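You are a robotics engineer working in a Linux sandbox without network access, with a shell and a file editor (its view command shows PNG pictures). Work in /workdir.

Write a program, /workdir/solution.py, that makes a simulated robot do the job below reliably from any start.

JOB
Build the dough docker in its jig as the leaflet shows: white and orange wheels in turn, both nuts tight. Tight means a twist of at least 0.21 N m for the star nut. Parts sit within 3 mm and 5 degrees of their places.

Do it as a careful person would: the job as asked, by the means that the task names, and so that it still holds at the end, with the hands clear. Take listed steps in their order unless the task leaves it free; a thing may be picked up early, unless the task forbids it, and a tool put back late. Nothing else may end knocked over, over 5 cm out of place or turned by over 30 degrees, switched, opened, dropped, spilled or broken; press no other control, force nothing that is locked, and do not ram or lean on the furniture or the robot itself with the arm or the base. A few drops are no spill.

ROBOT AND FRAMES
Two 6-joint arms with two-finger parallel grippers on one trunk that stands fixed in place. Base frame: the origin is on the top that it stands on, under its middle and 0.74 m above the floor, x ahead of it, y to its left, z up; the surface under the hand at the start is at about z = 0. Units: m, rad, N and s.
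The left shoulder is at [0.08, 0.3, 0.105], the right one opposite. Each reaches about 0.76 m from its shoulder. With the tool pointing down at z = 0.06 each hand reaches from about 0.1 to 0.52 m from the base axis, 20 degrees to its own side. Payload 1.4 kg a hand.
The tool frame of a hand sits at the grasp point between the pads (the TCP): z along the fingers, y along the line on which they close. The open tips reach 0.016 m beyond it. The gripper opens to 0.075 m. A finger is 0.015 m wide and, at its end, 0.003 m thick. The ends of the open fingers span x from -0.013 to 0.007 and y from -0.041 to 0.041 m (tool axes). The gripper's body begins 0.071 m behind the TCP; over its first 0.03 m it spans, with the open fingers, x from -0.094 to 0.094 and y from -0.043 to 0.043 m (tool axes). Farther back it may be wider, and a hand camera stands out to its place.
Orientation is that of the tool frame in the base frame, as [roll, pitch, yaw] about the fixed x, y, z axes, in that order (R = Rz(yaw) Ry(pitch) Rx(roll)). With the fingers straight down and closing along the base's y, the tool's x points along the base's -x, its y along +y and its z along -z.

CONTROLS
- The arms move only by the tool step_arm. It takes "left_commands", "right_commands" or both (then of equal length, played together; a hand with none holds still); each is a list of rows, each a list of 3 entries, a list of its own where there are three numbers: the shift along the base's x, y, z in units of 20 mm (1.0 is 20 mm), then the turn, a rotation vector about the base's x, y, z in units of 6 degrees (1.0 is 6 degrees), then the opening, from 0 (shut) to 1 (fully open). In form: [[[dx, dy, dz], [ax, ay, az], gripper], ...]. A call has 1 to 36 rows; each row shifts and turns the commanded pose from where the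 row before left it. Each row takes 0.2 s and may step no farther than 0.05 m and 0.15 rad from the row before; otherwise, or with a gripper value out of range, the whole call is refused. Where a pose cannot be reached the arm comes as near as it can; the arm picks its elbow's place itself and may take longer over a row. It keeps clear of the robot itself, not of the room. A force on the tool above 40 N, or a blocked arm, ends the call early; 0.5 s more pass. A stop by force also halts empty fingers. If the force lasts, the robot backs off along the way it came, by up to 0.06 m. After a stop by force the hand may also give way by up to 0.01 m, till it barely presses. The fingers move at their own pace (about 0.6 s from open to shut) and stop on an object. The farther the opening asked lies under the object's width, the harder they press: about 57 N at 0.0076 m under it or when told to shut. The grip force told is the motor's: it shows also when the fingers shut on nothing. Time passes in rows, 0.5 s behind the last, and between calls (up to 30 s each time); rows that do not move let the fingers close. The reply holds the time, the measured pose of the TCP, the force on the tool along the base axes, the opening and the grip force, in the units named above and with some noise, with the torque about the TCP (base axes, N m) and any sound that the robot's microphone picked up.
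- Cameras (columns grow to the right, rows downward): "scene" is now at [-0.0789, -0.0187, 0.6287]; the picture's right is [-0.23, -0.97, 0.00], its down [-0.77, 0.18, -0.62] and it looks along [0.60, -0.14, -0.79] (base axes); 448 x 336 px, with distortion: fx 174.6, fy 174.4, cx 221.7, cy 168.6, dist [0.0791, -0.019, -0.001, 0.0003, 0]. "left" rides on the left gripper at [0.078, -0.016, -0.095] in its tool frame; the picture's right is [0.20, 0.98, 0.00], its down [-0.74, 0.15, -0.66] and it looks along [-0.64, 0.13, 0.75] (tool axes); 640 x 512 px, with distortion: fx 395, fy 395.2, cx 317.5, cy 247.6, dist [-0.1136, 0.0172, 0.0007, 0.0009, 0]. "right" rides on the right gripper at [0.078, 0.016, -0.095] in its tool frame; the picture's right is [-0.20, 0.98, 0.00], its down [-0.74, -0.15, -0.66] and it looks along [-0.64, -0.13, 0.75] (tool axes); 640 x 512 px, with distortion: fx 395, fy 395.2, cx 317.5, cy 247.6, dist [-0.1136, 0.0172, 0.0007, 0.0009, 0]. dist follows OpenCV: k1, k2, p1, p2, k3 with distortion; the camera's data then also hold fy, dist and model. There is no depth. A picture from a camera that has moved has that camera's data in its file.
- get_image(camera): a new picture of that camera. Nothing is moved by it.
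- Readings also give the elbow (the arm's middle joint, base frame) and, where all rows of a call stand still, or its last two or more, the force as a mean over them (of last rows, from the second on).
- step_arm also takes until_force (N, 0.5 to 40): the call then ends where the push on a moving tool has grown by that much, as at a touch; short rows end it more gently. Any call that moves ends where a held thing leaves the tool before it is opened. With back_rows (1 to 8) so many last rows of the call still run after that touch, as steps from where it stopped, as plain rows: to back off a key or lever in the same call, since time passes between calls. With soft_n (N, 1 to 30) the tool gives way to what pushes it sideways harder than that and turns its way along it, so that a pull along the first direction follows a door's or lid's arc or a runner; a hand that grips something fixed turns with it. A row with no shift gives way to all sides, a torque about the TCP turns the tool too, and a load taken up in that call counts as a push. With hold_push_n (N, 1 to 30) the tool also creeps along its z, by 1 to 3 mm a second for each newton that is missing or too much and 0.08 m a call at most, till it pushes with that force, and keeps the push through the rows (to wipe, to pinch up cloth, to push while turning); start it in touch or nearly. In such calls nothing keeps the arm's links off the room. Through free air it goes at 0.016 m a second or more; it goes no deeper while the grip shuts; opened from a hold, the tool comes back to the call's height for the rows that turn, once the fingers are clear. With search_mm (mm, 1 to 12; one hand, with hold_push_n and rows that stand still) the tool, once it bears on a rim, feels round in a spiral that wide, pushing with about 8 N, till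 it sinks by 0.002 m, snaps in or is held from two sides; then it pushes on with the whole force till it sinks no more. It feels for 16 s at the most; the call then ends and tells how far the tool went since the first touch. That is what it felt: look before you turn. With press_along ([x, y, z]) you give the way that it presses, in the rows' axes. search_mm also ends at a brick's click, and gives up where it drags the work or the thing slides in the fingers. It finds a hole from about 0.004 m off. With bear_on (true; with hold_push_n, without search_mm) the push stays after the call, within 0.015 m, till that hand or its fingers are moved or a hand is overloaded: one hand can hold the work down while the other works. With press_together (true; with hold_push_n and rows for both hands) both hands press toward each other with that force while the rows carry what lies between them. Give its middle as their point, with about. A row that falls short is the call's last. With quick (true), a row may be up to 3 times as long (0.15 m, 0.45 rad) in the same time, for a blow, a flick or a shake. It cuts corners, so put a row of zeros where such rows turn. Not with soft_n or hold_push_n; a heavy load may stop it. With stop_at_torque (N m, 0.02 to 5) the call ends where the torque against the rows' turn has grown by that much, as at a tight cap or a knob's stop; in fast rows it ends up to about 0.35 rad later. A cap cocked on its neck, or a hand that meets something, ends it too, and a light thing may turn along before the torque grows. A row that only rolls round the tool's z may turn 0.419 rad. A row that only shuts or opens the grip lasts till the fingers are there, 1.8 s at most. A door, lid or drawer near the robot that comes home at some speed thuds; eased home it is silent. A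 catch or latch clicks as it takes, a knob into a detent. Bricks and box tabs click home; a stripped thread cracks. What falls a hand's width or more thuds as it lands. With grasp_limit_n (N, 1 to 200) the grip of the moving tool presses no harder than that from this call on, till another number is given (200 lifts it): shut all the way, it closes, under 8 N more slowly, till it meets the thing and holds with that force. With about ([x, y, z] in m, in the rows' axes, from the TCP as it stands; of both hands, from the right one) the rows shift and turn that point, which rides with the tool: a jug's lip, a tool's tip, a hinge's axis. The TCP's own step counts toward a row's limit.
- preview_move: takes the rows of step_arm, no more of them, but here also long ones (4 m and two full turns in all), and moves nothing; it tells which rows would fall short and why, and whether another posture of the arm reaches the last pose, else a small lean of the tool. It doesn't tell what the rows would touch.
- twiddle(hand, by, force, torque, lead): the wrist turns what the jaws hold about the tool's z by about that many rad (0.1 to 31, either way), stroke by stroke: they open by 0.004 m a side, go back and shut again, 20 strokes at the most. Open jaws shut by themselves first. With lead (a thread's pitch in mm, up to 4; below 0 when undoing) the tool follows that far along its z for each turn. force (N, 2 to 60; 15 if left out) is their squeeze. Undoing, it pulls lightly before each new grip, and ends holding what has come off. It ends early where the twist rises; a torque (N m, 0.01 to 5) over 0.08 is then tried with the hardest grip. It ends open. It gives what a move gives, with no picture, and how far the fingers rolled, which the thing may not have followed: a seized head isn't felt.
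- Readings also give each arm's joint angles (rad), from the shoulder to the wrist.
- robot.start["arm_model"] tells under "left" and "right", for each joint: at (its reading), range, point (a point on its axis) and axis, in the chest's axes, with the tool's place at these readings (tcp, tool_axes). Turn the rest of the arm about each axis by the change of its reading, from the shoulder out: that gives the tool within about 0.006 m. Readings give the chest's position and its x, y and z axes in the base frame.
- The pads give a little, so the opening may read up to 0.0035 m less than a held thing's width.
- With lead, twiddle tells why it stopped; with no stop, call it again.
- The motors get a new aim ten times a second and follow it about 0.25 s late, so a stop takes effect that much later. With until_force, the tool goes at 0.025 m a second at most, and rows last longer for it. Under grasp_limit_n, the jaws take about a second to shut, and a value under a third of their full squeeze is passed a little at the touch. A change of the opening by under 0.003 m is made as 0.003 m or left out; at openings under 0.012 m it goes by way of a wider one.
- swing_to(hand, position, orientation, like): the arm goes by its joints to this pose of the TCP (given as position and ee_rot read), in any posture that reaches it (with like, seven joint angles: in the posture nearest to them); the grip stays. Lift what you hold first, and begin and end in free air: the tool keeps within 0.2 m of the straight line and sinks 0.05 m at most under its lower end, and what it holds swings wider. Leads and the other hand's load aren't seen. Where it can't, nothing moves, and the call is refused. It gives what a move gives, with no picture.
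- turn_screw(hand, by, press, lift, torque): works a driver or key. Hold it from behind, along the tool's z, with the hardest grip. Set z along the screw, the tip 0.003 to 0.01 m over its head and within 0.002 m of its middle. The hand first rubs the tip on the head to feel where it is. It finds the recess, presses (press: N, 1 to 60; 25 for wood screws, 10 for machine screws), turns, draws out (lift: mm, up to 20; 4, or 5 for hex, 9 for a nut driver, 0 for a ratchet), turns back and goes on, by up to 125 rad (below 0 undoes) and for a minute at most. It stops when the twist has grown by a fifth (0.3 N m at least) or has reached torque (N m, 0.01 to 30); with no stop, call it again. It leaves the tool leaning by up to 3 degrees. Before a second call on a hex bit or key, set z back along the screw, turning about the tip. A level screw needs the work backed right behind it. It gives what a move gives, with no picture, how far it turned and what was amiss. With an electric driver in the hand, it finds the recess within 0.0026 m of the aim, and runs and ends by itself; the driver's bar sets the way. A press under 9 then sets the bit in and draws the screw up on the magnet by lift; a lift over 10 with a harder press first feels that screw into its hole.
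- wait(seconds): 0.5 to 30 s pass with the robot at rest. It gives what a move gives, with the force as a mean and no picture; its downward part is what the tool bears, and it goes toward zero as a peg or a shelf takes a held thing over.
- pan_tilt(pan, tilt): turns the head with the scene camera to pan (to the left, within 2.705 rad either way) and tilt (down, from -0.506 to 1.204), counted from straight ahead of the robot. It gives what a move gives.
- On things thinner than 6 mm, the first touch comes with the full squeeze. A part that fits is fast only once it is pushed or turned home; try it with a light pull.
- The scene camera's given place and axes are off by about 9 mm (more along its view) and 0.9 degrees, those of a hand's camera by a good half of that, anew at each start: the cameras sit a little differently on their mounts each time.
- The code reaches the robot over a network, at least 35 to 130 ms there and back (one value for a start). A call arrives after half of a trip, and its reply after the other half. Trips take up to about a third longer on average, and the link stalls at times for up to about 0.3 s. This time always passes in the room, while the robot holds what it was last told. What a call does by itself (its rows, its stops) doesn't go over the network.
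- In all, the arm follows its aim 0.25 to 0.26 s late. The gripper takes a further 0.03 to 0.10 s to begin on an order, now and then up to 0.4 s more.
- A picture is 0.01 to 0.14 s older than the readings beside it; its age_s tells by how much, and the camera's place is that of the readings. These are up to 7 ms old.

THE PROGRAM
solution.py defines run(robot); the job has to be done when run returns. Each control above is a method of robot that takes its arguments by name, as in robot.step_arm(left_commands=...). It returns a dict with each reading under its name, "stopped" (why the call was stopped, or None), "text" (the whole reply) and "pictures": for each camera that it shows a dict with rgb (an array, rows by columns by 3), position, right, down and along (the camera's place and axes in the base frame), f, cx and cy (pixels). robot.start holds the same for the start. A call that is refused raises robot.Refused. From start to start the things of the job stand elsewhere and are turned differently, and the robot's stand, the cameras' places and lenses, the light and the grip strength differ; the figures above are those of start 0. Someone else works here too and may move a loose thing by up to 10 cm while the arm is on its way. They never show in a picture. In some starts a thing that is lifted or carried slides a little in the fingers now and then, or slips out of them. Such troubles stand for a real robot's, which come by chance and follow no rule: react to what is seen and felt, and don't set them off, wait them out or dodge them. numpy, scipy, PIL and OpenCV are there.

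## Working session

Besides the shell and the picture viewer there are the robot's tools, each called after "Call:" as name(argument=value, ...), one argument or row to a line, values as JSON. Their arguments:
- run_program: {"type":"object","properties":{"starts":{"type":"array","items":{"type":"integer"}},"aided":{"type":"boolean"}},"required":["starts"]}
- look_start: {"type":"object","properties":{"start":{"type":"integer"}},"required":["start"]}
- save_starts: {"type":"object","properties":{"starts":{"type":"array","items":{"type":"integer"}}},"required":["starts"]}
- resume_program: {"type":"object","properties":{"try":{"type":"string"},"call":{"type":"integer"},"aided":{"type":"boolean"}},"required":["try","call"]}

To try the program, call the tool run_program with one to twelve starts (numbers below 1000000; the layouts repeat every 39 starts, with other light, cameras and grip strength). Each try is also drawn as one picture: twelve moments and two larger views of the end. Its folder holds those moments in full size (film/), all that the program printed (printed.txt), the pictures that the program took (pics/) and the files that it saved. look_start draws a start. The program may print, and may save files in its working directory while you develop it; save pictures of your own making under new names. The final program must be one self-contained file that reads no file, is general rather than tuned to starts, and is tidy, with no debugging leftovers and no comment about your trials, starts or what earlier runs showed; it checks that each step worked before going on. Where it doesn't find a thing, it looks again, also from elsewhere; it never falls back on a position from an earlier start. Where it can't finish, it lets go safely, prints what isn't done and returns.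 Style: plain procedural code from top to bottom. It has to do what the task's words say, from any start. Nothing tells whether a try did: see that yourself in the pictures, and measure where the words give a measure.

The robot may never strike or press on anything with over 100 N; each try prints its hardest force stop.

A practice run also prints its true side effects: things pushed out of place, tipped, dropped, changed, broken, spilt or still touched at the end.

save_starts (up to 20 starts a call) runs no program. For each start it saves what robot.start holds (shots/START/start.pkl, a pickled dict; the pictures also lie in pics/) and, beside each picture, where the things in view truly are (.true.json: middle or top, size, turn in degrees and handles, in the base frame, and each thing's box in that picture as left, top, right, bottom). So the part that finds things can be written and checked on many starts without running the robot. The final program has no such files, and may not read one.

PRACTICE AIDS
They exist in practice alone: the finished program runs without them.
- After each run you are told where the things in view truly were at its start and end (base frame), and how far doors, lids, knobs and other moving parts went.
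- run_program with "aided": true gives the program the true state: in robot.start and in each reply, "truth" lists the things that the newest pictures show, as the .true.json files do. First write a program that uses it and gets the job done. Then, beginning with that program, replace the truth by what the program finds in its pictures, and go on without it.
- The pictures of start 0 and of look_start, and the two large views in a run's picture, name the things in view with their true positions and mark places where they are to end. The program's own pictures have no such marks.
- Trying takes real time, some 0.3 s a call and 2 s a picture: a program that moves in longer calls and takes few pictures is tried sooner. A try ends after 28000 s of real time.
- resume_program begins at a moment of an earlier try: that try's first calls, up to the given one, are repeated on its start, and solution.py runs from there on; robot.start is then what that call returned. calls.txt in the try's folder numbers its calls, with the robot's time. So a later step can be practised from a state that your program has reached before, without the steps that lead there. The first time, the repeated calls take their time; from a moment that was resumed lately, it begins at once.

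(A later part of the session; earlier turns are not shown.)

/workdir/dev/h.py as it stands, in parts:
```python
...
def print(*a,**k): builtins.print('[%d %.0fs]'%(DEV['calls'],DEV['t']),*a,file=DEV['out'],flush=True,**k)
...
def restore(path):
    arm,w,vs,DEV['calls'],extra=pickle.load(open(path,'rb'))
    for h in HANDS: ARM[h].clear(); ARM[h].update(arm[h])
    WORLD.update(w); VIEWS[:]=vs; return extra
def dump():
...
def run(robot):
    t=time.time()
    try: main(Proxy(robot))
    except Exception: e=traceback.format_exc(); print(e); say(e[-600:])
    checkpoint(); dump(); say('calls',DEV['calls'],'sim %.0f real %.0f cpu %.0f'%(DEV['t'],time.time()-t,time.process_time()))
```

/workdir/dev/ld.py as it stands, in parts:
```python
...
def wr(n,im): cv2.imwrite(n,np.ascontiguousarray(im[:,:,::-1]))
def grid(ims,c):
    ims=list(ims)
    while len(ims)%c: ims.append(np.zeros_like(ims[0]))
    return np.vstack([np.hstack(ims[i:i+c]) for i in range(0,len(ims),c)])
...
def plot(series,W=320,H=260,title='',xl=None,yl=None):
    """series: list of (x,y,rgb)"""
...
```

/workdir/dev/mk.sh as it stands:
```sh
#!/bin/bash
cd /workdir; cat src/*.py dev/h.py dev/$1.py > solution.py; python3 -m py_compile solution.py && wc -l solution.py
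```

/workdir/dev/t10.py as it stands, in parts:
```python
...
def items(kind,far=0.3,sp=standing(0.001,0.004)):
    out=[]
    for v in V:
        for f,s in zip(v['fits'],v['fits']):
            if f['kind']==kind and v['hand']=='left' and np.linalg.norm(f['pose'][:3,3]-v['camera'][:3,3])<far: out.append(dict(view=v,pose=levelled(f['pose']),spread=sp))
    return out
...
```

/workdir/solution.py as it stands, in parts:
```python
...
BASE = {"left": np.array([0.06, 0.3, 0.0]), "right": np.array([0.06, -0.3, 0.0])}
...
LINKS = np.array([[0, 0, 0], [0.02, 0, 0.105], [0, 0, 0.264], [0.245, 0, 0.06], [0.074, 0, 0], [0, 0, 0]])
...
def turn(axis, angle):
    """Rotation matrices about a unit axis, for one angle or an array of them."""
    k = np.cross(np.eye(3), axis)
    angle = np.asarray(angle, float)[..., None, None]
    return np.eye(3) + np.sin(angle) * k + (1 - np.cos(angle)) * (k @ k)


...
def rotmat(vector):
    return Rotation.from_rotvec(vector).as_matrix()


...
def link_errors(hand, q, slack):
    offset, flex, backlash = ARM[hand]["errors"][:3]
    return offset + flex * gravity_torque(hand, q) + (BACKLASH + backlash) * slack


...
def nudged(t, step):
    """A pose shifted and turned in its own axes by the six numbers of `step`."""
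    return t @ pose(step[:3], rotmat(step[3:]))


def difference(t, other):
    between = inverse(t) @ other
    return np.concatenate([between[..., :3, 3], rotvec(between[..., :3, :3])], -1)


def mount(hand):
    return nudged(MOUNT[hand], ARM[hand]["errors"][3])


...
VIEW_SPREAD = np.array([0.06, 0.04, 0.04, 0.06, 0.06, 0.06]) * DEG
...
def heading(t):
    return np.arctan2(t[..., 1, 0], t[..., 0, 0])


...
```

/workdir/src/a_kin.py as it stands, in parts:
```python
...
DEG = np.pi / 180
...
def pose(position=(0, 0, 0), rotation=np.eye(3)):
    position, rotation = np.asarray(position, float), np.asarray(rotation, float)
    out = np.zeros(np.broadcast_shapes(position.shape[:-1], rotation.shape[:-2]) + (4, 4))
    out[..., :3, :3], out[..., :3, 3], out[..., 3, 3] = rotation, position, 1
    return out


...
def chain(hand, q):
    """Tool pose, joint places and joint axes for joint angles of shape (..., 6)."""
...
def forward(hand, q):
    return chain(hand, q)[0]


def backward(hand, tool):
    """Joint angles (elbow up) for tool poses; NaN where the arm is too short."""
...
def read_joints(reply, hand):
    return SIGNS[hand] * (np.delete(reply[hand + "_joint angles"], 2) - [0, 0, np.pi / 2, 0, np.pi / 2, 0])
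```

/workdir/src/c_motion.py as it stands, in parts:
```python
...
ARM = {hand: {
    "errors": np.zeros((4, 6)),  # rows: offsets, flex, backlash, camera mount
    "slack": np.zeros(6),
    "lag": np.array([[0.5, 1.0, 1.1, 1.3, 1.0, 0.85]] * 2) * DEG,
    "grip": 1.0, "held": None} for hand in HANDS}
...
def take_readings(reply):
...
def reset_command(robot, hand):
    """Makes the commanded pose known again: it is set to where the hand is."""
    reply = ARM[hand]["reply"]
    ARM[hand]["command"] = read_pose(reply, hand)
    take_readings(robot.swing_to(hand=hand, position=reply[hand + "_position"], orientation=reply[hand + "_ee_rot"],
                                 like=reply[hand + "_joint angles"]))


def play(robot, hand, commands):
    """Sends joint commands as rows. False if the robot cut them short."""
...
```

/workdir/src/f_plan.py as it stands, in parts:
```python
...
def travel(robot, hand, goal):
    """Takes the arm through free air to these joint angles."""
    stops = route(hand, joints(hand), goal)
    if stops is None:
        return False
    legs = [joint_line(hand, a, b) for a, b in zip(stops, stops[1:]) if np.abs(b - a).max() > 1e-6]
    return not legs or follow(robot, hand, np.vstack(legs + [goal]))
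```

View /workdir/dev/m.png

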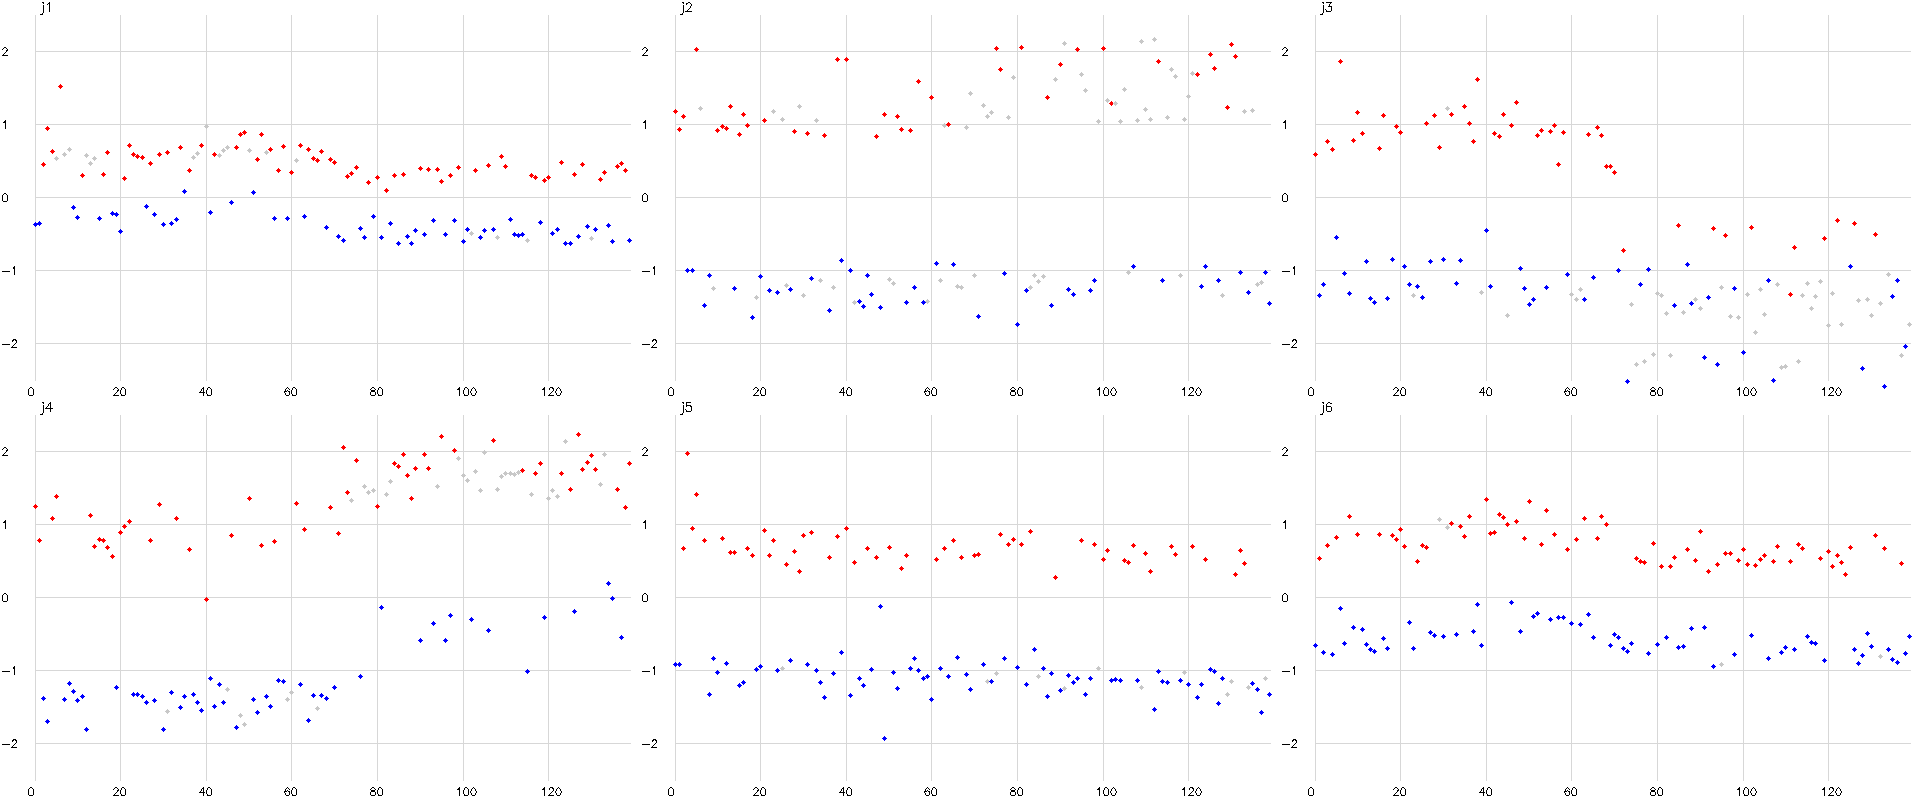

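```bash
cd /workdir && cat > dev/t20.py <<'E'
exec(open('dev/ld.py').read())
L=pickle.load(open('runs/011_start33/fric.pkl','rb'))
for k in list(range(36,42))+list(range(62,80)):
    l=L[k]; c=forward('left',l['cm'][-1]); m=forward('left',l['m1'])
    print(k,l['n'],(c[:3,3]-m[:3,3])*1000,(l['cm'][-1]-l['m1'])/DEG,(l['m1']-l['m'])/DEG,l['f'])
E
python3 dev/t20.py; sed -n '50,56p;126,140p' runs/011_start33/calls.txt
```

```text
36 8 [-5.87  7.05  3.11] [ 0.37 -1.55  1.01  0.65  0.55  1.1 ] [ 0.33 -0.15  0.54  0.85  0.9   2.25] [3.4, -1.5, 0.6]
37 3 [ 1.5  -0.73  3.78] [ 0.54 -1.23  0.77 -1.33 -1.04 -0.47] [ 0.06 -0.07  0.43 -0.27 -0.26 -1.08] [2.7, -0.1, 1.2]
38 3 [  2.79   5.25 -17.57] [ 0.6   1.89  1.62 -1.44  0.83 -0.09] [-0.    0.31  0.68 -0.16  0.27 -1.21] [0.2, 0.1, 6.0]
39 1 [10.49 -1.96 12.72] [ 0.71 -0.87 -1.3  -1.55 -0.76 -0.65] [ 0.99 -0.23  0.   -0.2  -1.44 -2.7 ] [0.1, -1.0, -1.3]
40 1 [ 6.05  8.   -8.29] [ 0.97  1.89 -0.46 -0.03  0.95  1.34] [-0.02  1.61 -1.84  1.53  0.35  0.71] [-4.1, 0.2, 2.0]
41 3 [ 5.86 -6.9  12.87] [-0.21 -0.99 -1.22 -1.11 -1.35  0.88] [-0.49 -0.21 -1.08 -0.29 -2.15  0.27] [-0.9, 1.1, -1.2]
62 8 [ 8.6  -1.64 12.91] [ 0.72 -1.13 -1.27 -1.19 -0.98 -0.37] [ 2.28 -0.07 -0.03 -0.81 -0.22 -0.78] [0.6, -0.5, -1.6]
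63 1 [2.43 0.51 1.18] [-0.26  0.99 -1.39  0.93  0.67  1.09] [-2.74  0.11 -0.91  0.57  0.78  2.26] [-1.7, 1.3, -2.7]
64 8 [ 4.37 -1.   -8.87] [ 0.66  1.    0.86 -1.69 -1.08 -0.23] [ 1.04  0.7   0.54 -0.81 -0.22 -0.82] [0.1, -1.4, 0.8]
65 1 [ 9.01  2.35 12.59] [ 0.54 -0.92 -1.09 -1.35  0.78 -0.55] [ 0.26 -2.58 -2.51 -2.45  0.32 -0.6 ] [0.2, -1.0, -1.2]
66 3 [1.89 0.72 3.18] [ 0.51 -1.21  0.95 -1.52 -0.82  0.81] [ 0.44 -0.09  0.45 -0.08 -0.28  0.24] [2.7, -0.8, 2.0]
67 1 [2.93 5.59 3.85] [ 0.64 -1.23  0.84 -1.34  0.55  1.11] [ 0.16 -0.07  0.36 -0.16  1.15  0.94] [2.7, -0.6, 2.3]
68 8 [ 3.51 -6.3  -6.46] [-0.41  0.95  0.43 -1.39 -1.05  1.  ] [-1.29  0.15  0.77 -1.11 -0.25  2.35] [-0.2, 0.6, 0.8]
69 1 [ -5.52   0.5  -11.02] [ 0.52  1.43  0.42  1.24 -1.26 -0.65] [ 2.48  0.02  0.88  0.26 -0.94 -0.5 ] [-0.7, -0.8, 1.6]
70 8 [-2.94  4.07  8.55] [ 0.47 -1.07  0.34 -1.23  0.57 -0.5 ] [ 0.23 -0.13  1.46 -2.57  0.63 -0.55] [2.0, 2.1, 2.0]
71 8 [-1.27 -5.05 17.4 ] [-0.53 -1.63 -1.01  0.87  0.59 -0.55] [-0.42 -1.87 -1.29  0.88  2.91 -0.6 ] [1.3, 1.1, -0.3]
72 8 [ 2.65 -7.05 -9.34] [-0.59  1.26 -0.72  2.05 -0.92 -0.7 ] [-1.11 -0.06  3.02  0.45 -0.78 -1.35] [-0.2, 0.0, 0.9]
73 8 [2.55 1.   1.36] [ 0.29  1.11 -2.52  1.44 -1.15 -0.74] [ 0.31 -0.01 -1.08  0.31 -0.15 -0.41] [-2.9, -1.9, -2.7]
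74 3 [ 0.83 -0.04 -4.3 ] [ 0.33  1.16 -1.47  1.33 -1.15 -0.63] [ 0.62  0.04 -0.08  0.07 -0.55 -2.72] [-3.0, -0.8, -2.3]
75 3 [ 0.9   2.1  -6.64] [ 0.41  2.05 -2.29  1.87 -1.04  0.53] [ 1.29  1.45 -0.01  0.63 -0.06  0.77] [-3.2, -3.4, -3.0]
76 1 [ 7.94  5.4  -4.58] [-0.42  1.75 -1.19 -1.08  0.86  0.5 ] [-0.28  1.75 -0.61 -2.72  0.59  0.65] [-3.0, -2.1, -1.6]
77 1 [ 3.92 -4.87 17.43] [-0.55 -1.04 -2.25  1.52 -0.83  0.48] [-1.15 -0.66 -0.05 -0.02 -0.87  0.47] [0.0, 0.2, -2.4]
78 1 [-3.66  0.76 -3.86] [ 0.21  1.09 -0.99  1.44  0.72 -0.76] [ 1.49  0.11 -0.31  0.06  2.78 -0.39] [1.1, 0.2, 0.7]
79 1 [ 1.97  1.75 -1.22] [-0.26  1.64 -2.15  1.47  0.8   0.73] [-2.74  0.06 -0.15  0.03  0.5   0.57] [-2.7, -2.7, -2.7]
50 129.7 s step_arm
51 129.8 s get_image
52 137.0 s step_arm
53 141.2 s step_arm
54 142.8 s step_arm
55 145.4 s wait
56 146.4 s step_arm
126 269.1 s step_arm
127 270.7 s step_arm
128 271.9 s step_arm
129 274.5 s step_arm
130 275.7 s step_arm
131 281.6 s step_arm
132 284.2 s step_arm
133 286.8 s wait
134 289.4 s step_arm
135 292.0 s step_arm
136 294.6 s step_arm
137 296.2 s step_arm
138 297.8 s step_arm
139 298.8 s step_arm
140 300.0 s step_arm
```

```bash
cd /workdir && cat > dev/t20.py <<'E'
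exec(open('dev/ld.py').read())
L=pickle.load(open('runs/011_start33/fric.pkl','rb')); ims=[]; T=[];G=[]
for l in L:
    tool,pl,ax=chain('left',l['m1']); T.append(np.cross(ax,tool[:3,3]-pl)@l['f']+ax@l['t']); G.append((l['cm'][-1]-l['m1'])/DEG)
T=np.array(T);G=np.array(G)
for j in range(6): ims.append(plot([(G[:72,j],T[:72,j],(255,0,0)),(G[72:,j],T[72:,j],(0,0,255))],640,400,'j%d torque vs lag'%(j+1)))
wr('dev/m.png',grid(ims,3))
print(np.array([l['cm'][-1][2]/DEG for l in L[68:100]]))
E
python3 dev/t20.py
```

```text
[  1.21   2.09 -30.95 -33.67 -30.36 -33.24 -32.27 -33.1  -32.6  -33.71 -32.77 -34.08 -33.23 -33.51 -33.72 -34.43 -34.07 -30.29 -31.46 -31.09 -33.77 -33.72 -33.87 -36.18 -35.54 -32.61 -35.79 -34.7
 -29.87 -30.89 -30.66 -30.97]
```

View /workdir/dev/m.png

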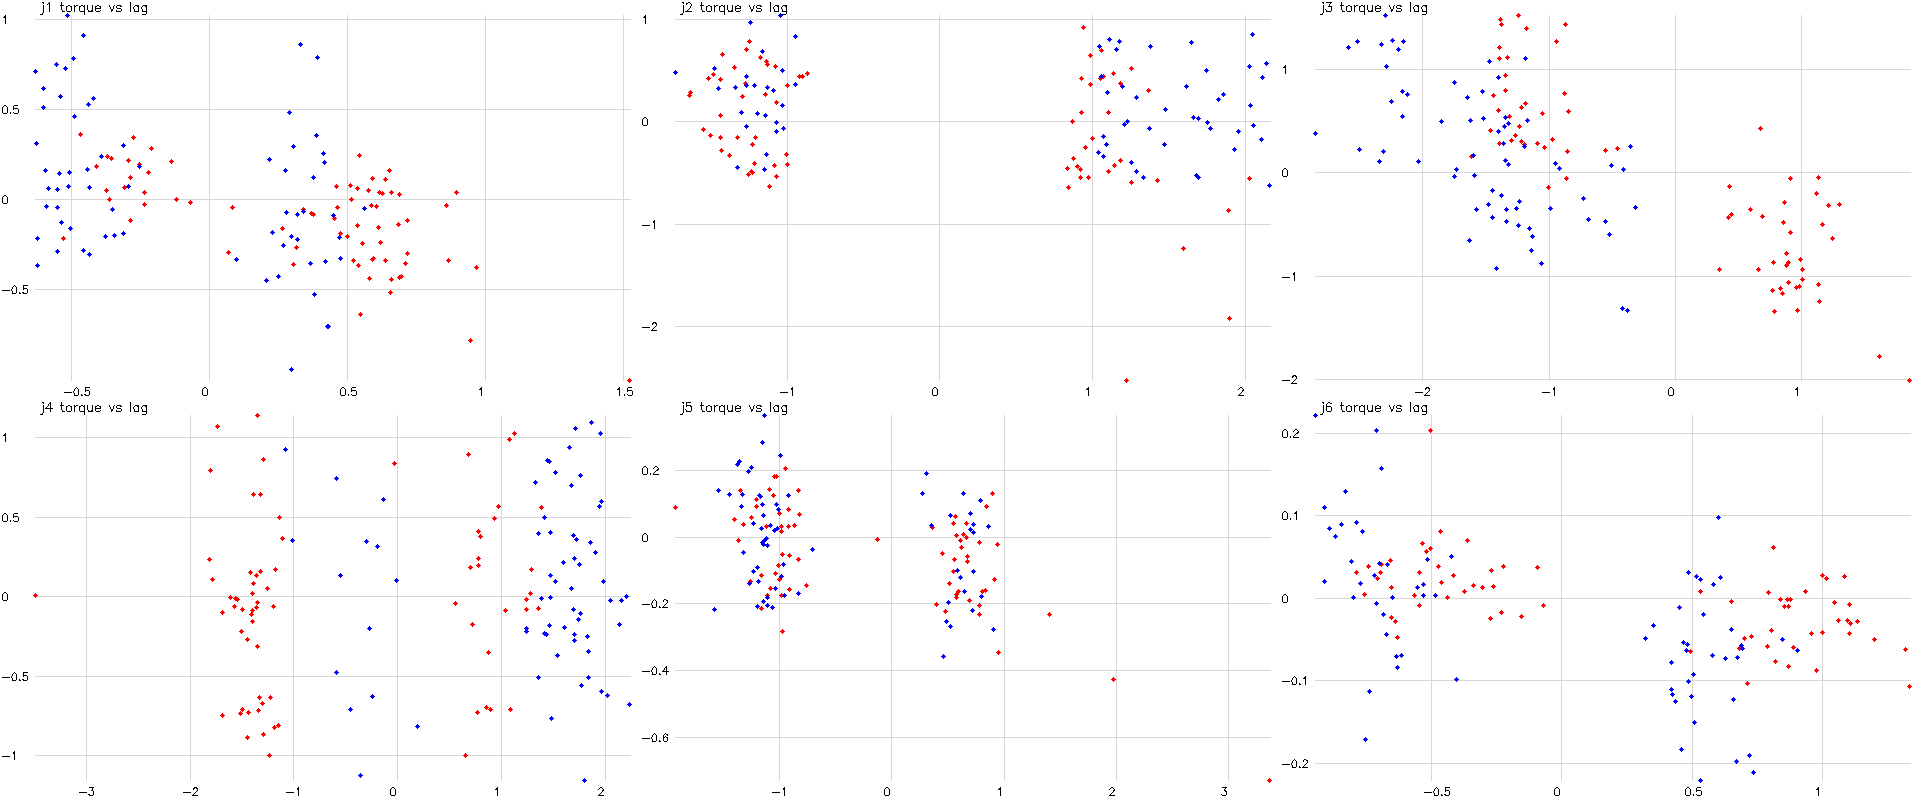

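```bash
cd /workdir && cat > dev/t20.py <<'E'
exec(open('dev/ld.py').read())
L=pickle.load(open('runs/011_start33/fric.pkl','rb'))
def replay(cap):
    off=np.zeros(3); G=[]
    for l in L:
        c=pose(off)@forward('left',l['cm'][-1]); m=forward('left',l['m1']); G.append((backward('left',c)-l['m1'])/DEG)
        d=c[:3,3]-m[:3,3]; n=np.linalg.norm(d)
        if n>cap: off=off-d*(1-cap/n)
    return np.array(G)
W=np.array([l['way'] for l in L]); M=np.array([(l['m1']-l['m'])/DEG for l in L])*W
for cap in (0.012,0.013,0.014,0.0145,0.015,0.0155,0.016,0.018,1):
    G=replay(cap); print(cap,np.array([np.median(np.concatenate([np.abs(G[k,j]-np.median(G[k,j])) for w in(1,-1) for k in [(W[:,j]==w)&(M[:,j]>.15)]]))*1.48 for j in range(6)]))
G=replay(0.015); ims=[]
for j in range(6): ims.append(plot([(k,G[k,j],(200,200,200) if M[k,j]<.15 else (255,0,0) if W[k,j]>0 else (0,0,255)) for k in range(140)],320,330,'j%d'%(j+1),yl=(-2,2)))
for j in range(6): ims.append(plot([(M[k,j],G[k,j],{1:(255,0,0),3:(0,160,0),8:(0,0,255)}[L[k]['n']]) for k in range(140)],320,330,'vs move',yl=(-2,2)))
wr('dev/m.png',grid(ims,6))
E
python3 dev/t20.py
```

```text
0.012 [0.29 0.85 1.26 0.67 0.27 0.29]
0.013 [0.38 0.78 0.94 0.59 0.28 0.32]
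0.014 [0.43 0.72 0.69 0.45 0.3  0.4 ]
0.0145 [0.48 0.63 0.67 0.43 0.31 0.44]
0.015 [0.52 0.57 0.58 0.43 0.32 0.43]
0.0155 [0.51 0.58 0.7  0.49 0.33 0.44]
0.016 [0.49 0.5  0.64 0.53 0.34 0.47]
0.018 [0.39 0.4  0.55 0.48 0.3  0.43]
1 [0.19 0.36 0.34 0.51 0.18 0.23]
```

View /workdir/dev/m.png

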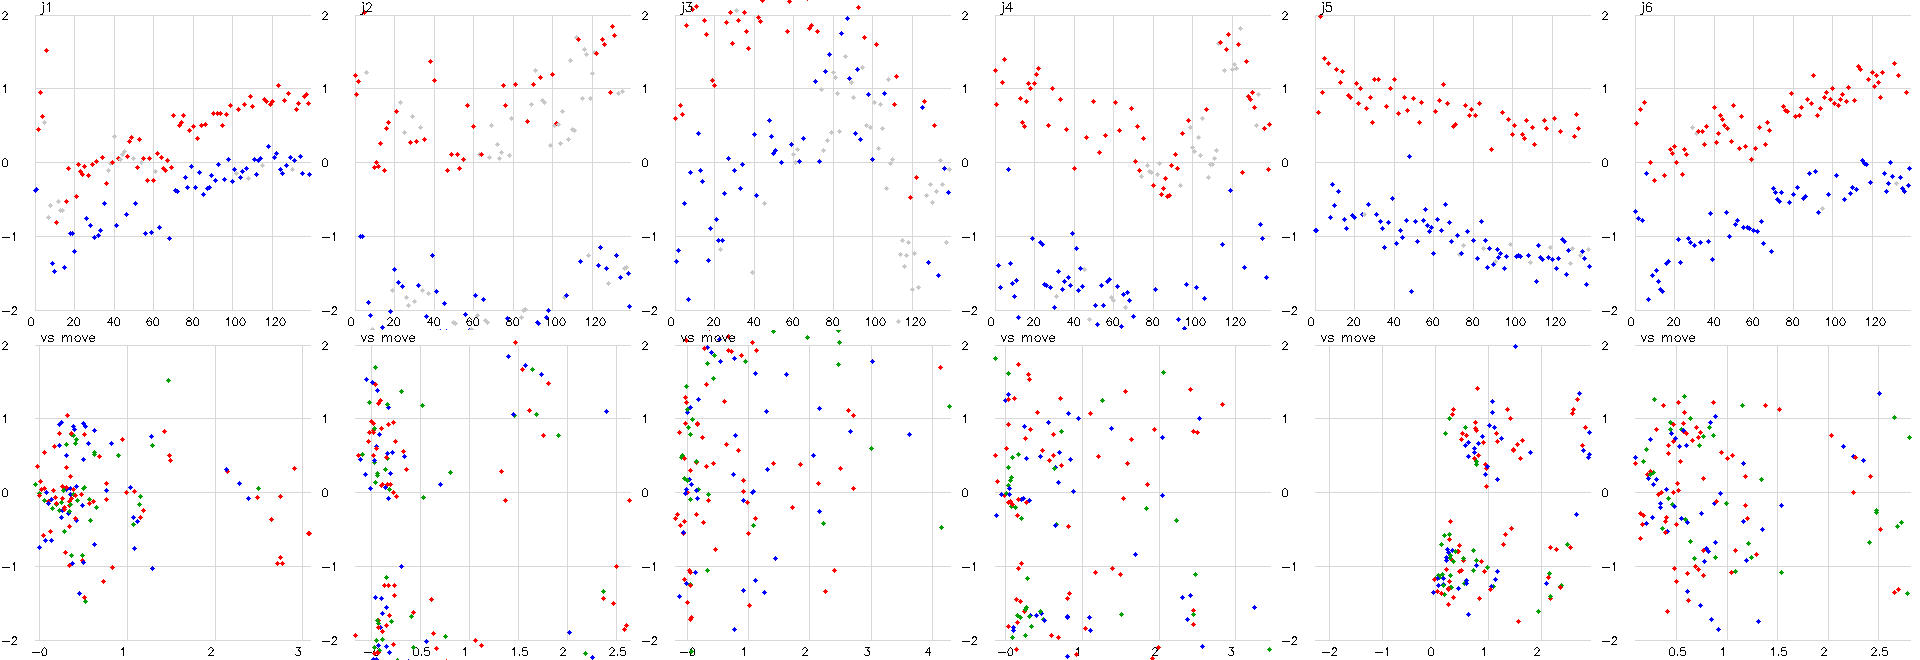

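```bash
cd /workdir && cat > dev/x_fric.py <<'E'
def main(robot):
    restore('/workdir/runs/010_start33/ck_52.pkl')
    h='left'; rng=np.random.default_rng(0); L=[]
    for rows in ([[[0,0,0],[0,0,0],1]],[[[0,0,40],[0,0,0],1]],[[[30,0,0],[0,0,0],1]]):
        r=robot.preview_move(left_commands=rows); print({k:v for k,v in r.items() if k not in('pictures','truth')})
    print(ARM[h]['command'][:3,3]*1000)
    for base,sync in (([0.7,0.1,-0.1,1.1,0.,0],0),([0.7,0.1,-0.1,1.1,0.,0],1),([0.7,0.55,-0.6,1.2,0.4,0.8],1)):
        base=np.array(base); travel(robot,h,base); reset_command(robot,h)
        for i in range(40):
            if sync: reset_command(robot,h)
            m=ARM[h]['motors'].copy(); c0=backward(h,ARM[h]['command'])
            way=np.where(rng.random(6)<0.5+np.clip((base-m)/DEG/8,-.4,.4),1,-1)
            lag=np.array([0.5,1.15,1.1,1.2,0.9,0.7])*DEG
            d=rng.choice([0.2,0.3,0.45,0.7,1.2,2.5],6)*DEG; n=rng.choice([1,1,3,8])
            cm=[m+way*lag]+[m+way*(lag+d*(k+1)/n) for k in range(n)]
            play(robot,h,np.array(cm+[cm[-1]])); take_readings(ARM[h]['reply']); r=ARM[h]['reply']
            m1=ARM[h]['motors'].copy(); m2=None
            L.append(dict(m=m,c0=c0,way=way,d=d,n=n,cm=np.array(cm),m1=m1,m2=m2,j=read_joints(r,h),f=r[h+'_contact_force'],t=r[h+'_moment'],text=r['text']))
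    pickle.dump(L,open('fric.pkl','wb'))
E
dev/mk.sh x_fric
```

```text
1089 solution.py
```

Call:
resume_program(
  try="010_start33",
  call=52,
)

```text
start 33: the program ran to its end; ended at 407 s after 209 calls; force stops 0; side effects: none; picture: runs/012_start33/film.png
truly, at the start (base frame, m): long bolt middle [0.281, 0.175, 0.083], turned -104.0 degrees; side arm middle [0.294, 0.305, 0.004], turned -108.0 degrees; long bolt middle [0.324, 0.164, 0.083], turned -104.0 degrees; side arm middle [0.466, 0.287, 0.004], turned -98.0 degrees; pin wheel middle [0.202, 0.431, 0.011], turned -28.0 degrees; pin wheel middle [0.302, 0.571, 0.011], turned 35.0 degrees; pin wheel middle [0.139, 0.531, 0.011], turned 137.0 degrees; pin wheel middle [0.337, 0.695, 0.011], turned -36.0 degrees; pin wheel middle [0.402, 0.575, 0.011], turned -83.0 degrees; docker handle middle [0.433, 0.137, 0.078], turned -104.0 degrees; star nut middle [0.186, 0.211, 0.008], turned 149.0 degrees; star nut middle [0.23, 0.343, 0.008], turned 101.0 degrees; bolt rack middle [0.339, 0.16, 0.035], turned -104.0 degrees; thumb nut middle [0.38, -0.12, 0.007], turned -90.0 degrees; ring burr middle [0.318, -0.46, 0.012], turned -90.0 degrees; grain mill leaflet middle [0.634, -0.25, 0.133], turned -90.0 degrees
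truly, at the end (base frame, m): side arm middle [0.294, 0.305, 0.004], turned -108.0 degrees; side arm middle [0.466, 0.287, 0.004], turned -98.0 degrees; pin wheel middle [0.202, 0.431, 0.011], turned -28.0 degrees; pin wheel middle [0.302, 0.571, 0.011], turned 35.0 degrees; pin wheel middle [0.139, 0.531, 0.011], turned 137.0 degrees; pin wheel middle [0.337, 0.695, 0.011], turned -36.0 degrees; pin wheel middle [0.402, 0.575, 0.011], turned -83.0 degrees; star nut middle [0.23, 0.343, 0.008], turned 101.0 degrees; ring burr middle [0.318, -0.46, 0.012], turned -90.0 degrees; spindle middle [0.415, -0.522, 0.081], turned -90.0 degrees; spindle holder middle [0.415, -0.522, 0.015], turned -90.0 degrees; dough docker leaflet middle [0.625, 0.419, 0.133], turned -88.0 degrees; sieve frame middle [0.33, -0.685, 0.02], turned -90.0 degrees; flour bin middle [0.276, -0.105, 0.023], turned -90.0 degrees; thumb nut middle [0.38, -0.12, 0.007], turned -90.0 degrees; sweeper middle [0.445, -0.712, 0.008], turned -90.0 degrees
calls 261 sim 407 real 127 cpu 1
```

```bash
cd /workdir && cut -c1-900 runs/012_start33/log.txt; cat > dev/t20.py <<'E'
exec(open('dev/ld.py').read())
L=pickle.load(open('runs/012_start33/fric.pkl','rb')); N=len(L)
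G=np.array([(l['cm'][-1]-l['m1'])/DEG for l in L]); W=np.array([l['way'] for l in L]); M=np.array([(l['m1']-l['m'])/DEG for l in L])*W; ims=[]
for j in range(6): ims.append(plot([(k,G[k,j],(200,200,200) if M[k,j]<.15 else (255,0,0) if W[k,j]>0 else (0,0,255)) for k in range(N)],320,400,'j%d'%(j+1),yl=(-2,2)))
for j in range(6): ims.append(plot([(M[k,j],G[k,j],{1:(255,0,0),3:(0,160,0),8:(0,0,255)}[L[k]['n']]) for k in range(40,N)],320,400,'vs move',yl=(-2,2)))
wr('dev/m.png',grid(ims,6))
import re
print({re.sub(r'[-\d.]+','#',l['text'].split('time_s')[0]) for l in L})
print({re.sub(r'[-\d.]+','#',l['text'].split('time_s')[0]) for l in L})
E
python3 dev/t20.py
```

```text
[53 0s] {'stopped': None, 'text': 'every row is in reach', 'every row is in reach': ''}
[54 0s] {'stopped': None, 'text': 'left hand would fall short: row 1 (row 1: joint 4 at its end (1 is at the shoulder); short by 0.732 m and 0.0 rad; no clear posture reaches the last pose from here)', 'left hand would fall short': 'row 1 (row 1: joint 4 at its end (1 is at the shoulder); short by 0.732 m and 0.0 rad; no clear posture reaches the last pose from here)'}
[55 0s] {'stopped': None, 'text': 'left hand would fall short: row 1 (row 1: joint 4 at its end (1 is at the shoulder); short by 0.311 m and 0.0 rad; no clear posture reaches the last pose from here)', 'left hand would fall short': 'row 1 (row 1: joint 4 at its end (1 is at the shoulder); short by 0.311 m and 0.0 rad; no clear posture reaches the last pose from here)'}
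[55 0s] [239.72 418.97 282.7 ]
[261 407s] checkpoint
{''}
{''}
```

View /workdir/dev/m.png

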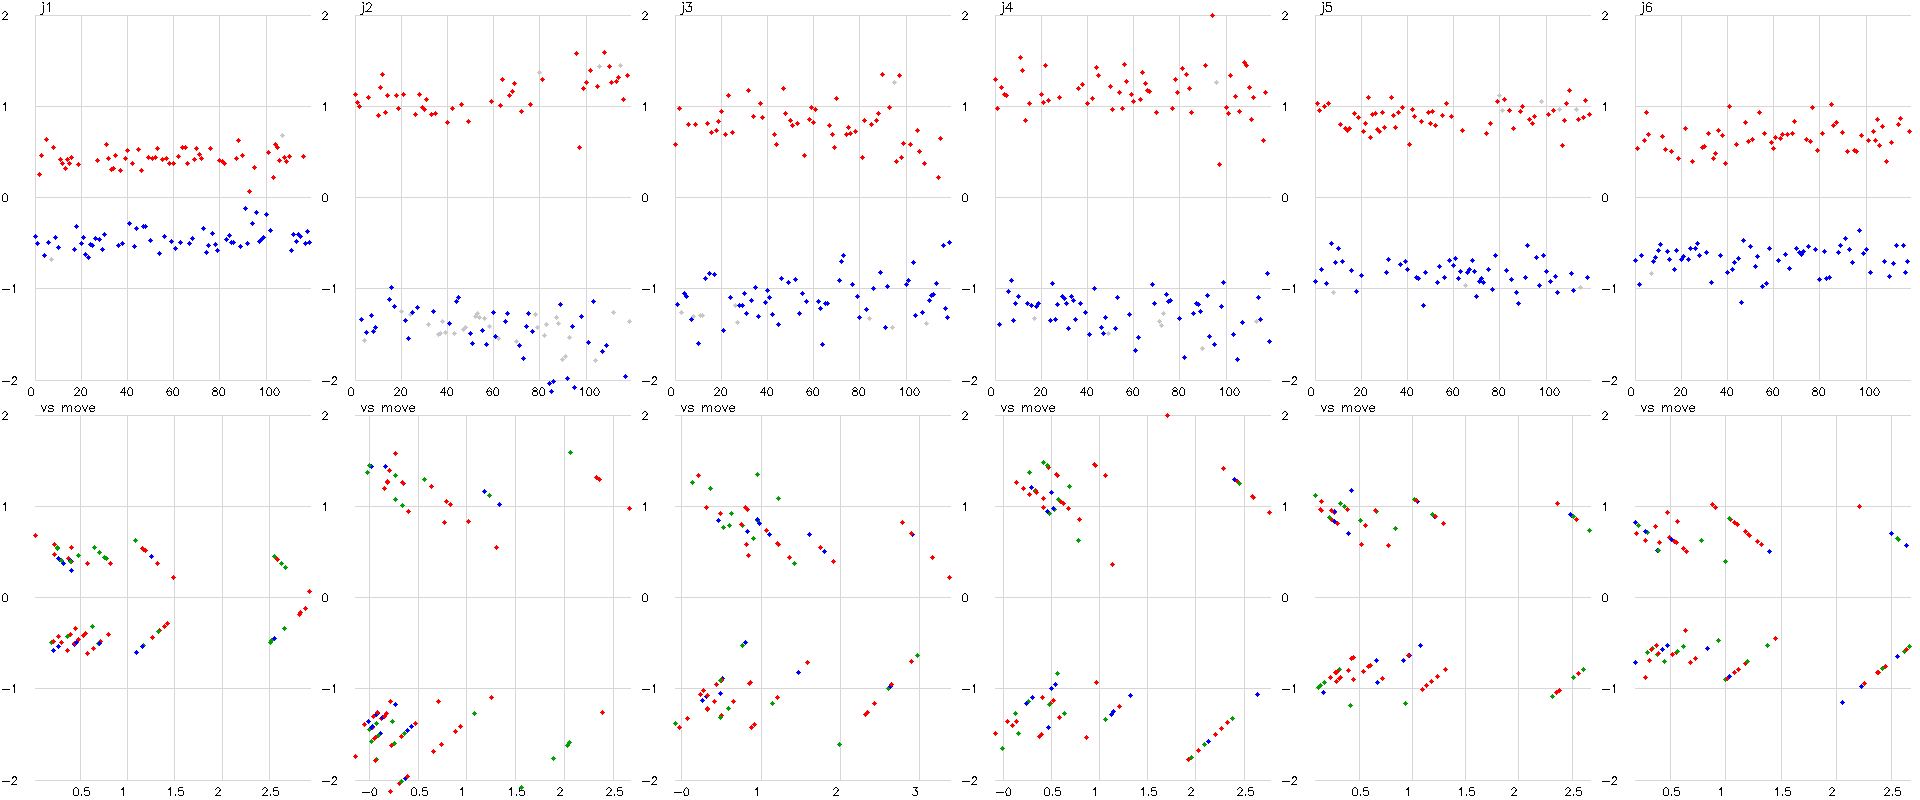

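```bash
cd /workdir
cat > dev/t18.py <<'E'
exec(open('dev/ld.py').read())
from scipy.optimize import least_squares
import copy
L0=LINKS.copy()
def study(run,ck,h,extra):
    arm,w,vs,_,_=pickle.load(open(f'runs/{run}/ck_{ck}.pkl','rb')); vs=[v for v in vs if v['hand']==h and v['sightings']]
    C0=np.array(list({tuple(t['centre']) for p in pickle.load(open(f'runs/{run}/log.pkl','rb')) for t in p['truth'] if t['name'] in('pin wheel','side arm','star nut')}))*[1,1,0]
    for v in vs:
        for s in v['sightings']:
            p=(v['camera']@s['seen'])[:3,3]; d=np.linalg.norm(C0-p,axis=1); s['true']=C0[d.argmin()] if d.min()<0.015 and s['anchor']=='table' else None
    n=24+3+18+6+len(vs)*6; sp=np.r_[[3*DEG]*6,[extra.get('flex',0.2)*DEG]*6,[extra.get('bl',0.05)*DEG]*6,[.004]*3,[.5*DEG]*3,.05,.05,.05,np.full(18,extra.get('link',1e-6)),np.full(3,extra.get('tilt',1e-6)),np.full(3,extra.get('base',1e-6)),np.tile(VIEW_SPREAD*extra.get('wob',1),len(vs))]
    x0=np.zeros(n); x0[:24]=arm[h]['errors'].ravel()
    S_=[(i,s) for i,v in enumerate(vs) for s in v['sightings']]; idx=[i for i,s in S_]; SE=np.array([s['seen'] for i,s in S_]); WH=np.array([s['whiten'] for i,s in S_]); OF=np.array([s['offset'] for i,s in S_]); isj=np.array([s['anchor']=='jig' for i,s in S_]); has=np.array([s['true'] is not None for i,s in S_]); TR=np.array([s['true'] for i,s in S_ if s['true'] is not None])
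    M=np.array([v['motors'] for v in vs]); S=np.array([v['slack'] for v in vs])
    def res(x,full=False):
        x=x*sp; LINKS[:]=L0+x[27:45].reshape(6,3); ARM[h]['errors'][:]=x[:24].reshape(4,6); J=nudged(w['jig'],np.r_[x[24:26],0,0,0,x[26]])
        C=pose(BASE[h]+x[48:51],rotmat(x[45:48]))@pose(-BASE[h])@forward(h,M+link_errors(h,M,S)+x[51:].reshape(-1,6))@mount(h); LINKS[:]=L0
        seen=C[idx]@SE; T=pose(seen[:,:3,3]*[1,1,0],turn(Z,heading(seen))); T[isj]=J
        r=(WH@(difference(seen,T)-OF)[...,None])[...,0]
        ray=seen[has,:3,3]-C[idx][has,:3,3]; hit=C[idx][has,:3,3]+ray*((0.008-C[idx][has,2,3])/(ray[:,2]+0.008))[:,None]*1; top=seen[has,:3,3]+0.008*Z; ray=top-C[idx][has,:3,3]; hit=C[idx][has,:3,3]+ray*((0.008-C[idx][has,2,3])/ray[:,2])[:,None]
        t=(hit-TR)[:,:2]/0.0006
        if full: return (r[isj]**2).sum(),(r[~isj]**2).sum(),(t**2).sum(),t.size
        return np.r_[r.ravel(),t.ravel()*extra.get('truth',1),x/sp]
    r=least_squares(res,x0/sp,max_nfev=12,loss='soft_l1',f_scale=3); x=r.x*sp
    print(run[-7:],h,extra,'chi2 %.0f'%(2*r.cost),np.array(res(r.x,True)).round(),'flex',x[7:11]/DEG,*(['link',x[30:42]*1000] if 'link' in extra else []),*(['tilt',x[45:47]/DEG] if 'tilt' in extra else []),*(['base',x[48:51]*1000] if 'base' in extra else []))
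for a in(('010_start33',52,'left'),('010_start34',115,'left'),('010_start34',115,'right')):
    for e in({},{'base':.005},{'link':.002},{'tilt':.01},{'tilt':.01,'base':.005},{'tilt':.01,'base':.005,'link':.002},{'tilt':.01,'base':.005,'flex':1}): study(*a,e)
E
python3 dev/t18.py
```

```text
start33 left {} chi2 235 [66. 56. 70. 82.] flex [-0.06 -0.05 -0.22  0.22]
start33 left {'base': 0.005} chi2 225 [69. 56. 64. 82.] flex [-0.07 -0.04 -0.27  0.14] base [0.77 0.27 0.5 ]
start33 left {'link': 0.002} chi2 202 [57. 61. 56. 82.] flex [-0.    0.   -0.35  0.09] link [-1.69  0.01  0.11  0.08  0.01  1.19 -0.56  0.01 -0.06  2.    0.01 -0.33]
start33 left {'tilt': 0.01} chi2 159 [23. 77. 41. 82.] flex [-0.02 -0.02 -0.39 -0.06] tilt [-0.09 -0.85]
start33 left {'tilt': 0.01, 'base': 0.005} chi2 147 [22. 78. 33. 82.] flex [-0.03 -0.01 -0.33 -0.05] tilt [-0.07 -0.9 ] base [ 0.97  0.14 -1.04]
start33 left {'tilt': 0.01, 'base': 0.005, 'link': 0.002} chi2 139 [19. 75. 34. 82.] flex [-0.01 -0.02 -0.28 -0.02] link [-1.56  0.01 -0.24  0.11  0.01  1.03  0.28  0.01  0.11  0.7   0.01  0.1 ] tilt [-0.11 -0.89] base [ 0.82  0.1  -1.49]
start33 left {'tilt': 0.01, 'base': 0.005, 'flex': 1} chi2 143 [20. 78. 34. 82.] flex [-0.03 -0.   -0.44 -0.25] tilt [-0.05 -0.92] base [ 0.94  0.12 -0.33]
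start34 left {} chi2 346 [76. 77. 84. 68.] flex [ 0.03  0.01 -0.25  0.5 ]
start34 left {'base': 0.005} chi2 198 [59. 65. 46. 68.] flex [-0.02 -0.04 -0.46  0.07] base [5.3  0.04 1.22]
start34 left {'link': 0.002} chi2 188 [46. 69. 44. 68.] flex [ 0.01  0.01 -0.43  0.07] link [-1.01 -0.08  0.4   0.13 -0.08  0.72  0.16 -0.08  0.24 -0.16 -0.08 -1.04]
start34 left {'tilt': 0.01} chi2 327 [66. 82. 84. 68.] flex [ 0.03  0.04 -0.31  0.28] tilt [-0.04 -0.46]
start34 left {'tilt': 0.01, 'base': 0.005} chi2 165 [35. 74. 37. 68.] flex [-0.02 -0.01 -0.47 -0.11] tilt [-0.15 -0.67] base [ 5.89  0.26 -0.21]
start34 left {'tilt': 0.01, 'base': 0.005, 'link': 0.002} chi2 158 [29. 73. 40. 68.] flex [ 0.    0.   -0.4  -0.13] link [-0.31 -0.1  -0.12  0.14 -0.1   0.78  0.3  -0.1   0.25 -0.57 -0.1  -0.68] tilt [-0.13 -0.65] base [ 5.17  0.32 -0.69]
start34 left {'tilt': 0.01, 'base': 0.005, 'flex': 1} chi2 158 [33. 73. 39. 68.] flex [-0.02  0.   -0.62 -0.37] tilt [-0.19 -0.72] base [5.96 0.35 0.3 ]
start34 right {} chi2 431 [185.  85. 116.  56.] flex [ 0.02  0.21 -0.11  0.22]
start34 right {'base': 0.005} chi2 351 [166.  85.  71.  56.] flex [-0.03  0.32 -0.3  -0.11] base [4.15 1.95 1.83]
start34 right {'link': 0.002} chi2 282 [91. 82. 51. 56.] flex [-0.02  0.19 -0.03 -0.03] link [-3.12  0.02 -0.31 -0.08  0.02  0.73 -0.05  0.02 -0.07 -1.45  0.02  0.7 ]
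start34 right {'tilt': 0.01} chi2 259 [74. 88. 54. 56.] flex [-0.    0.01 -0.23 -0.02] tilt [-0.21 -1.07]
start34 right {'tilt': 0.01, 'base': 0.005} chi2 182 [56. 83. 25. 56.] flex [-0.05  0.09 -0.3  -0.12] tilt [-0.23 -1.1 ] base [ 5.23  0.04 -0.76]
start34 right {'tilt': 0.01, 'base': 0.005, 'link': 0.002} chi2 171 [45. 79. 29. 56.] flex [-0.02  0.08 -0.07 -0.18] link [-0.94  0.02 -0.34 -0.01  0.02  1.17  0.1   0.02  0.02 -1.41  0.02  0.46] tilt [-0.28 -1.18] base [ 4.3  -0.41 -2.06]
start34 right {'tilt': 0.01, 'base': 0.005, 'flex': 1} chi2 177 [55. 83. 24. 56.] flex [-0.05  0.12 -0.49 -0.48] tilt [-0.21 -1.1 ] base [ 5.19 -0.03  0.26]
```

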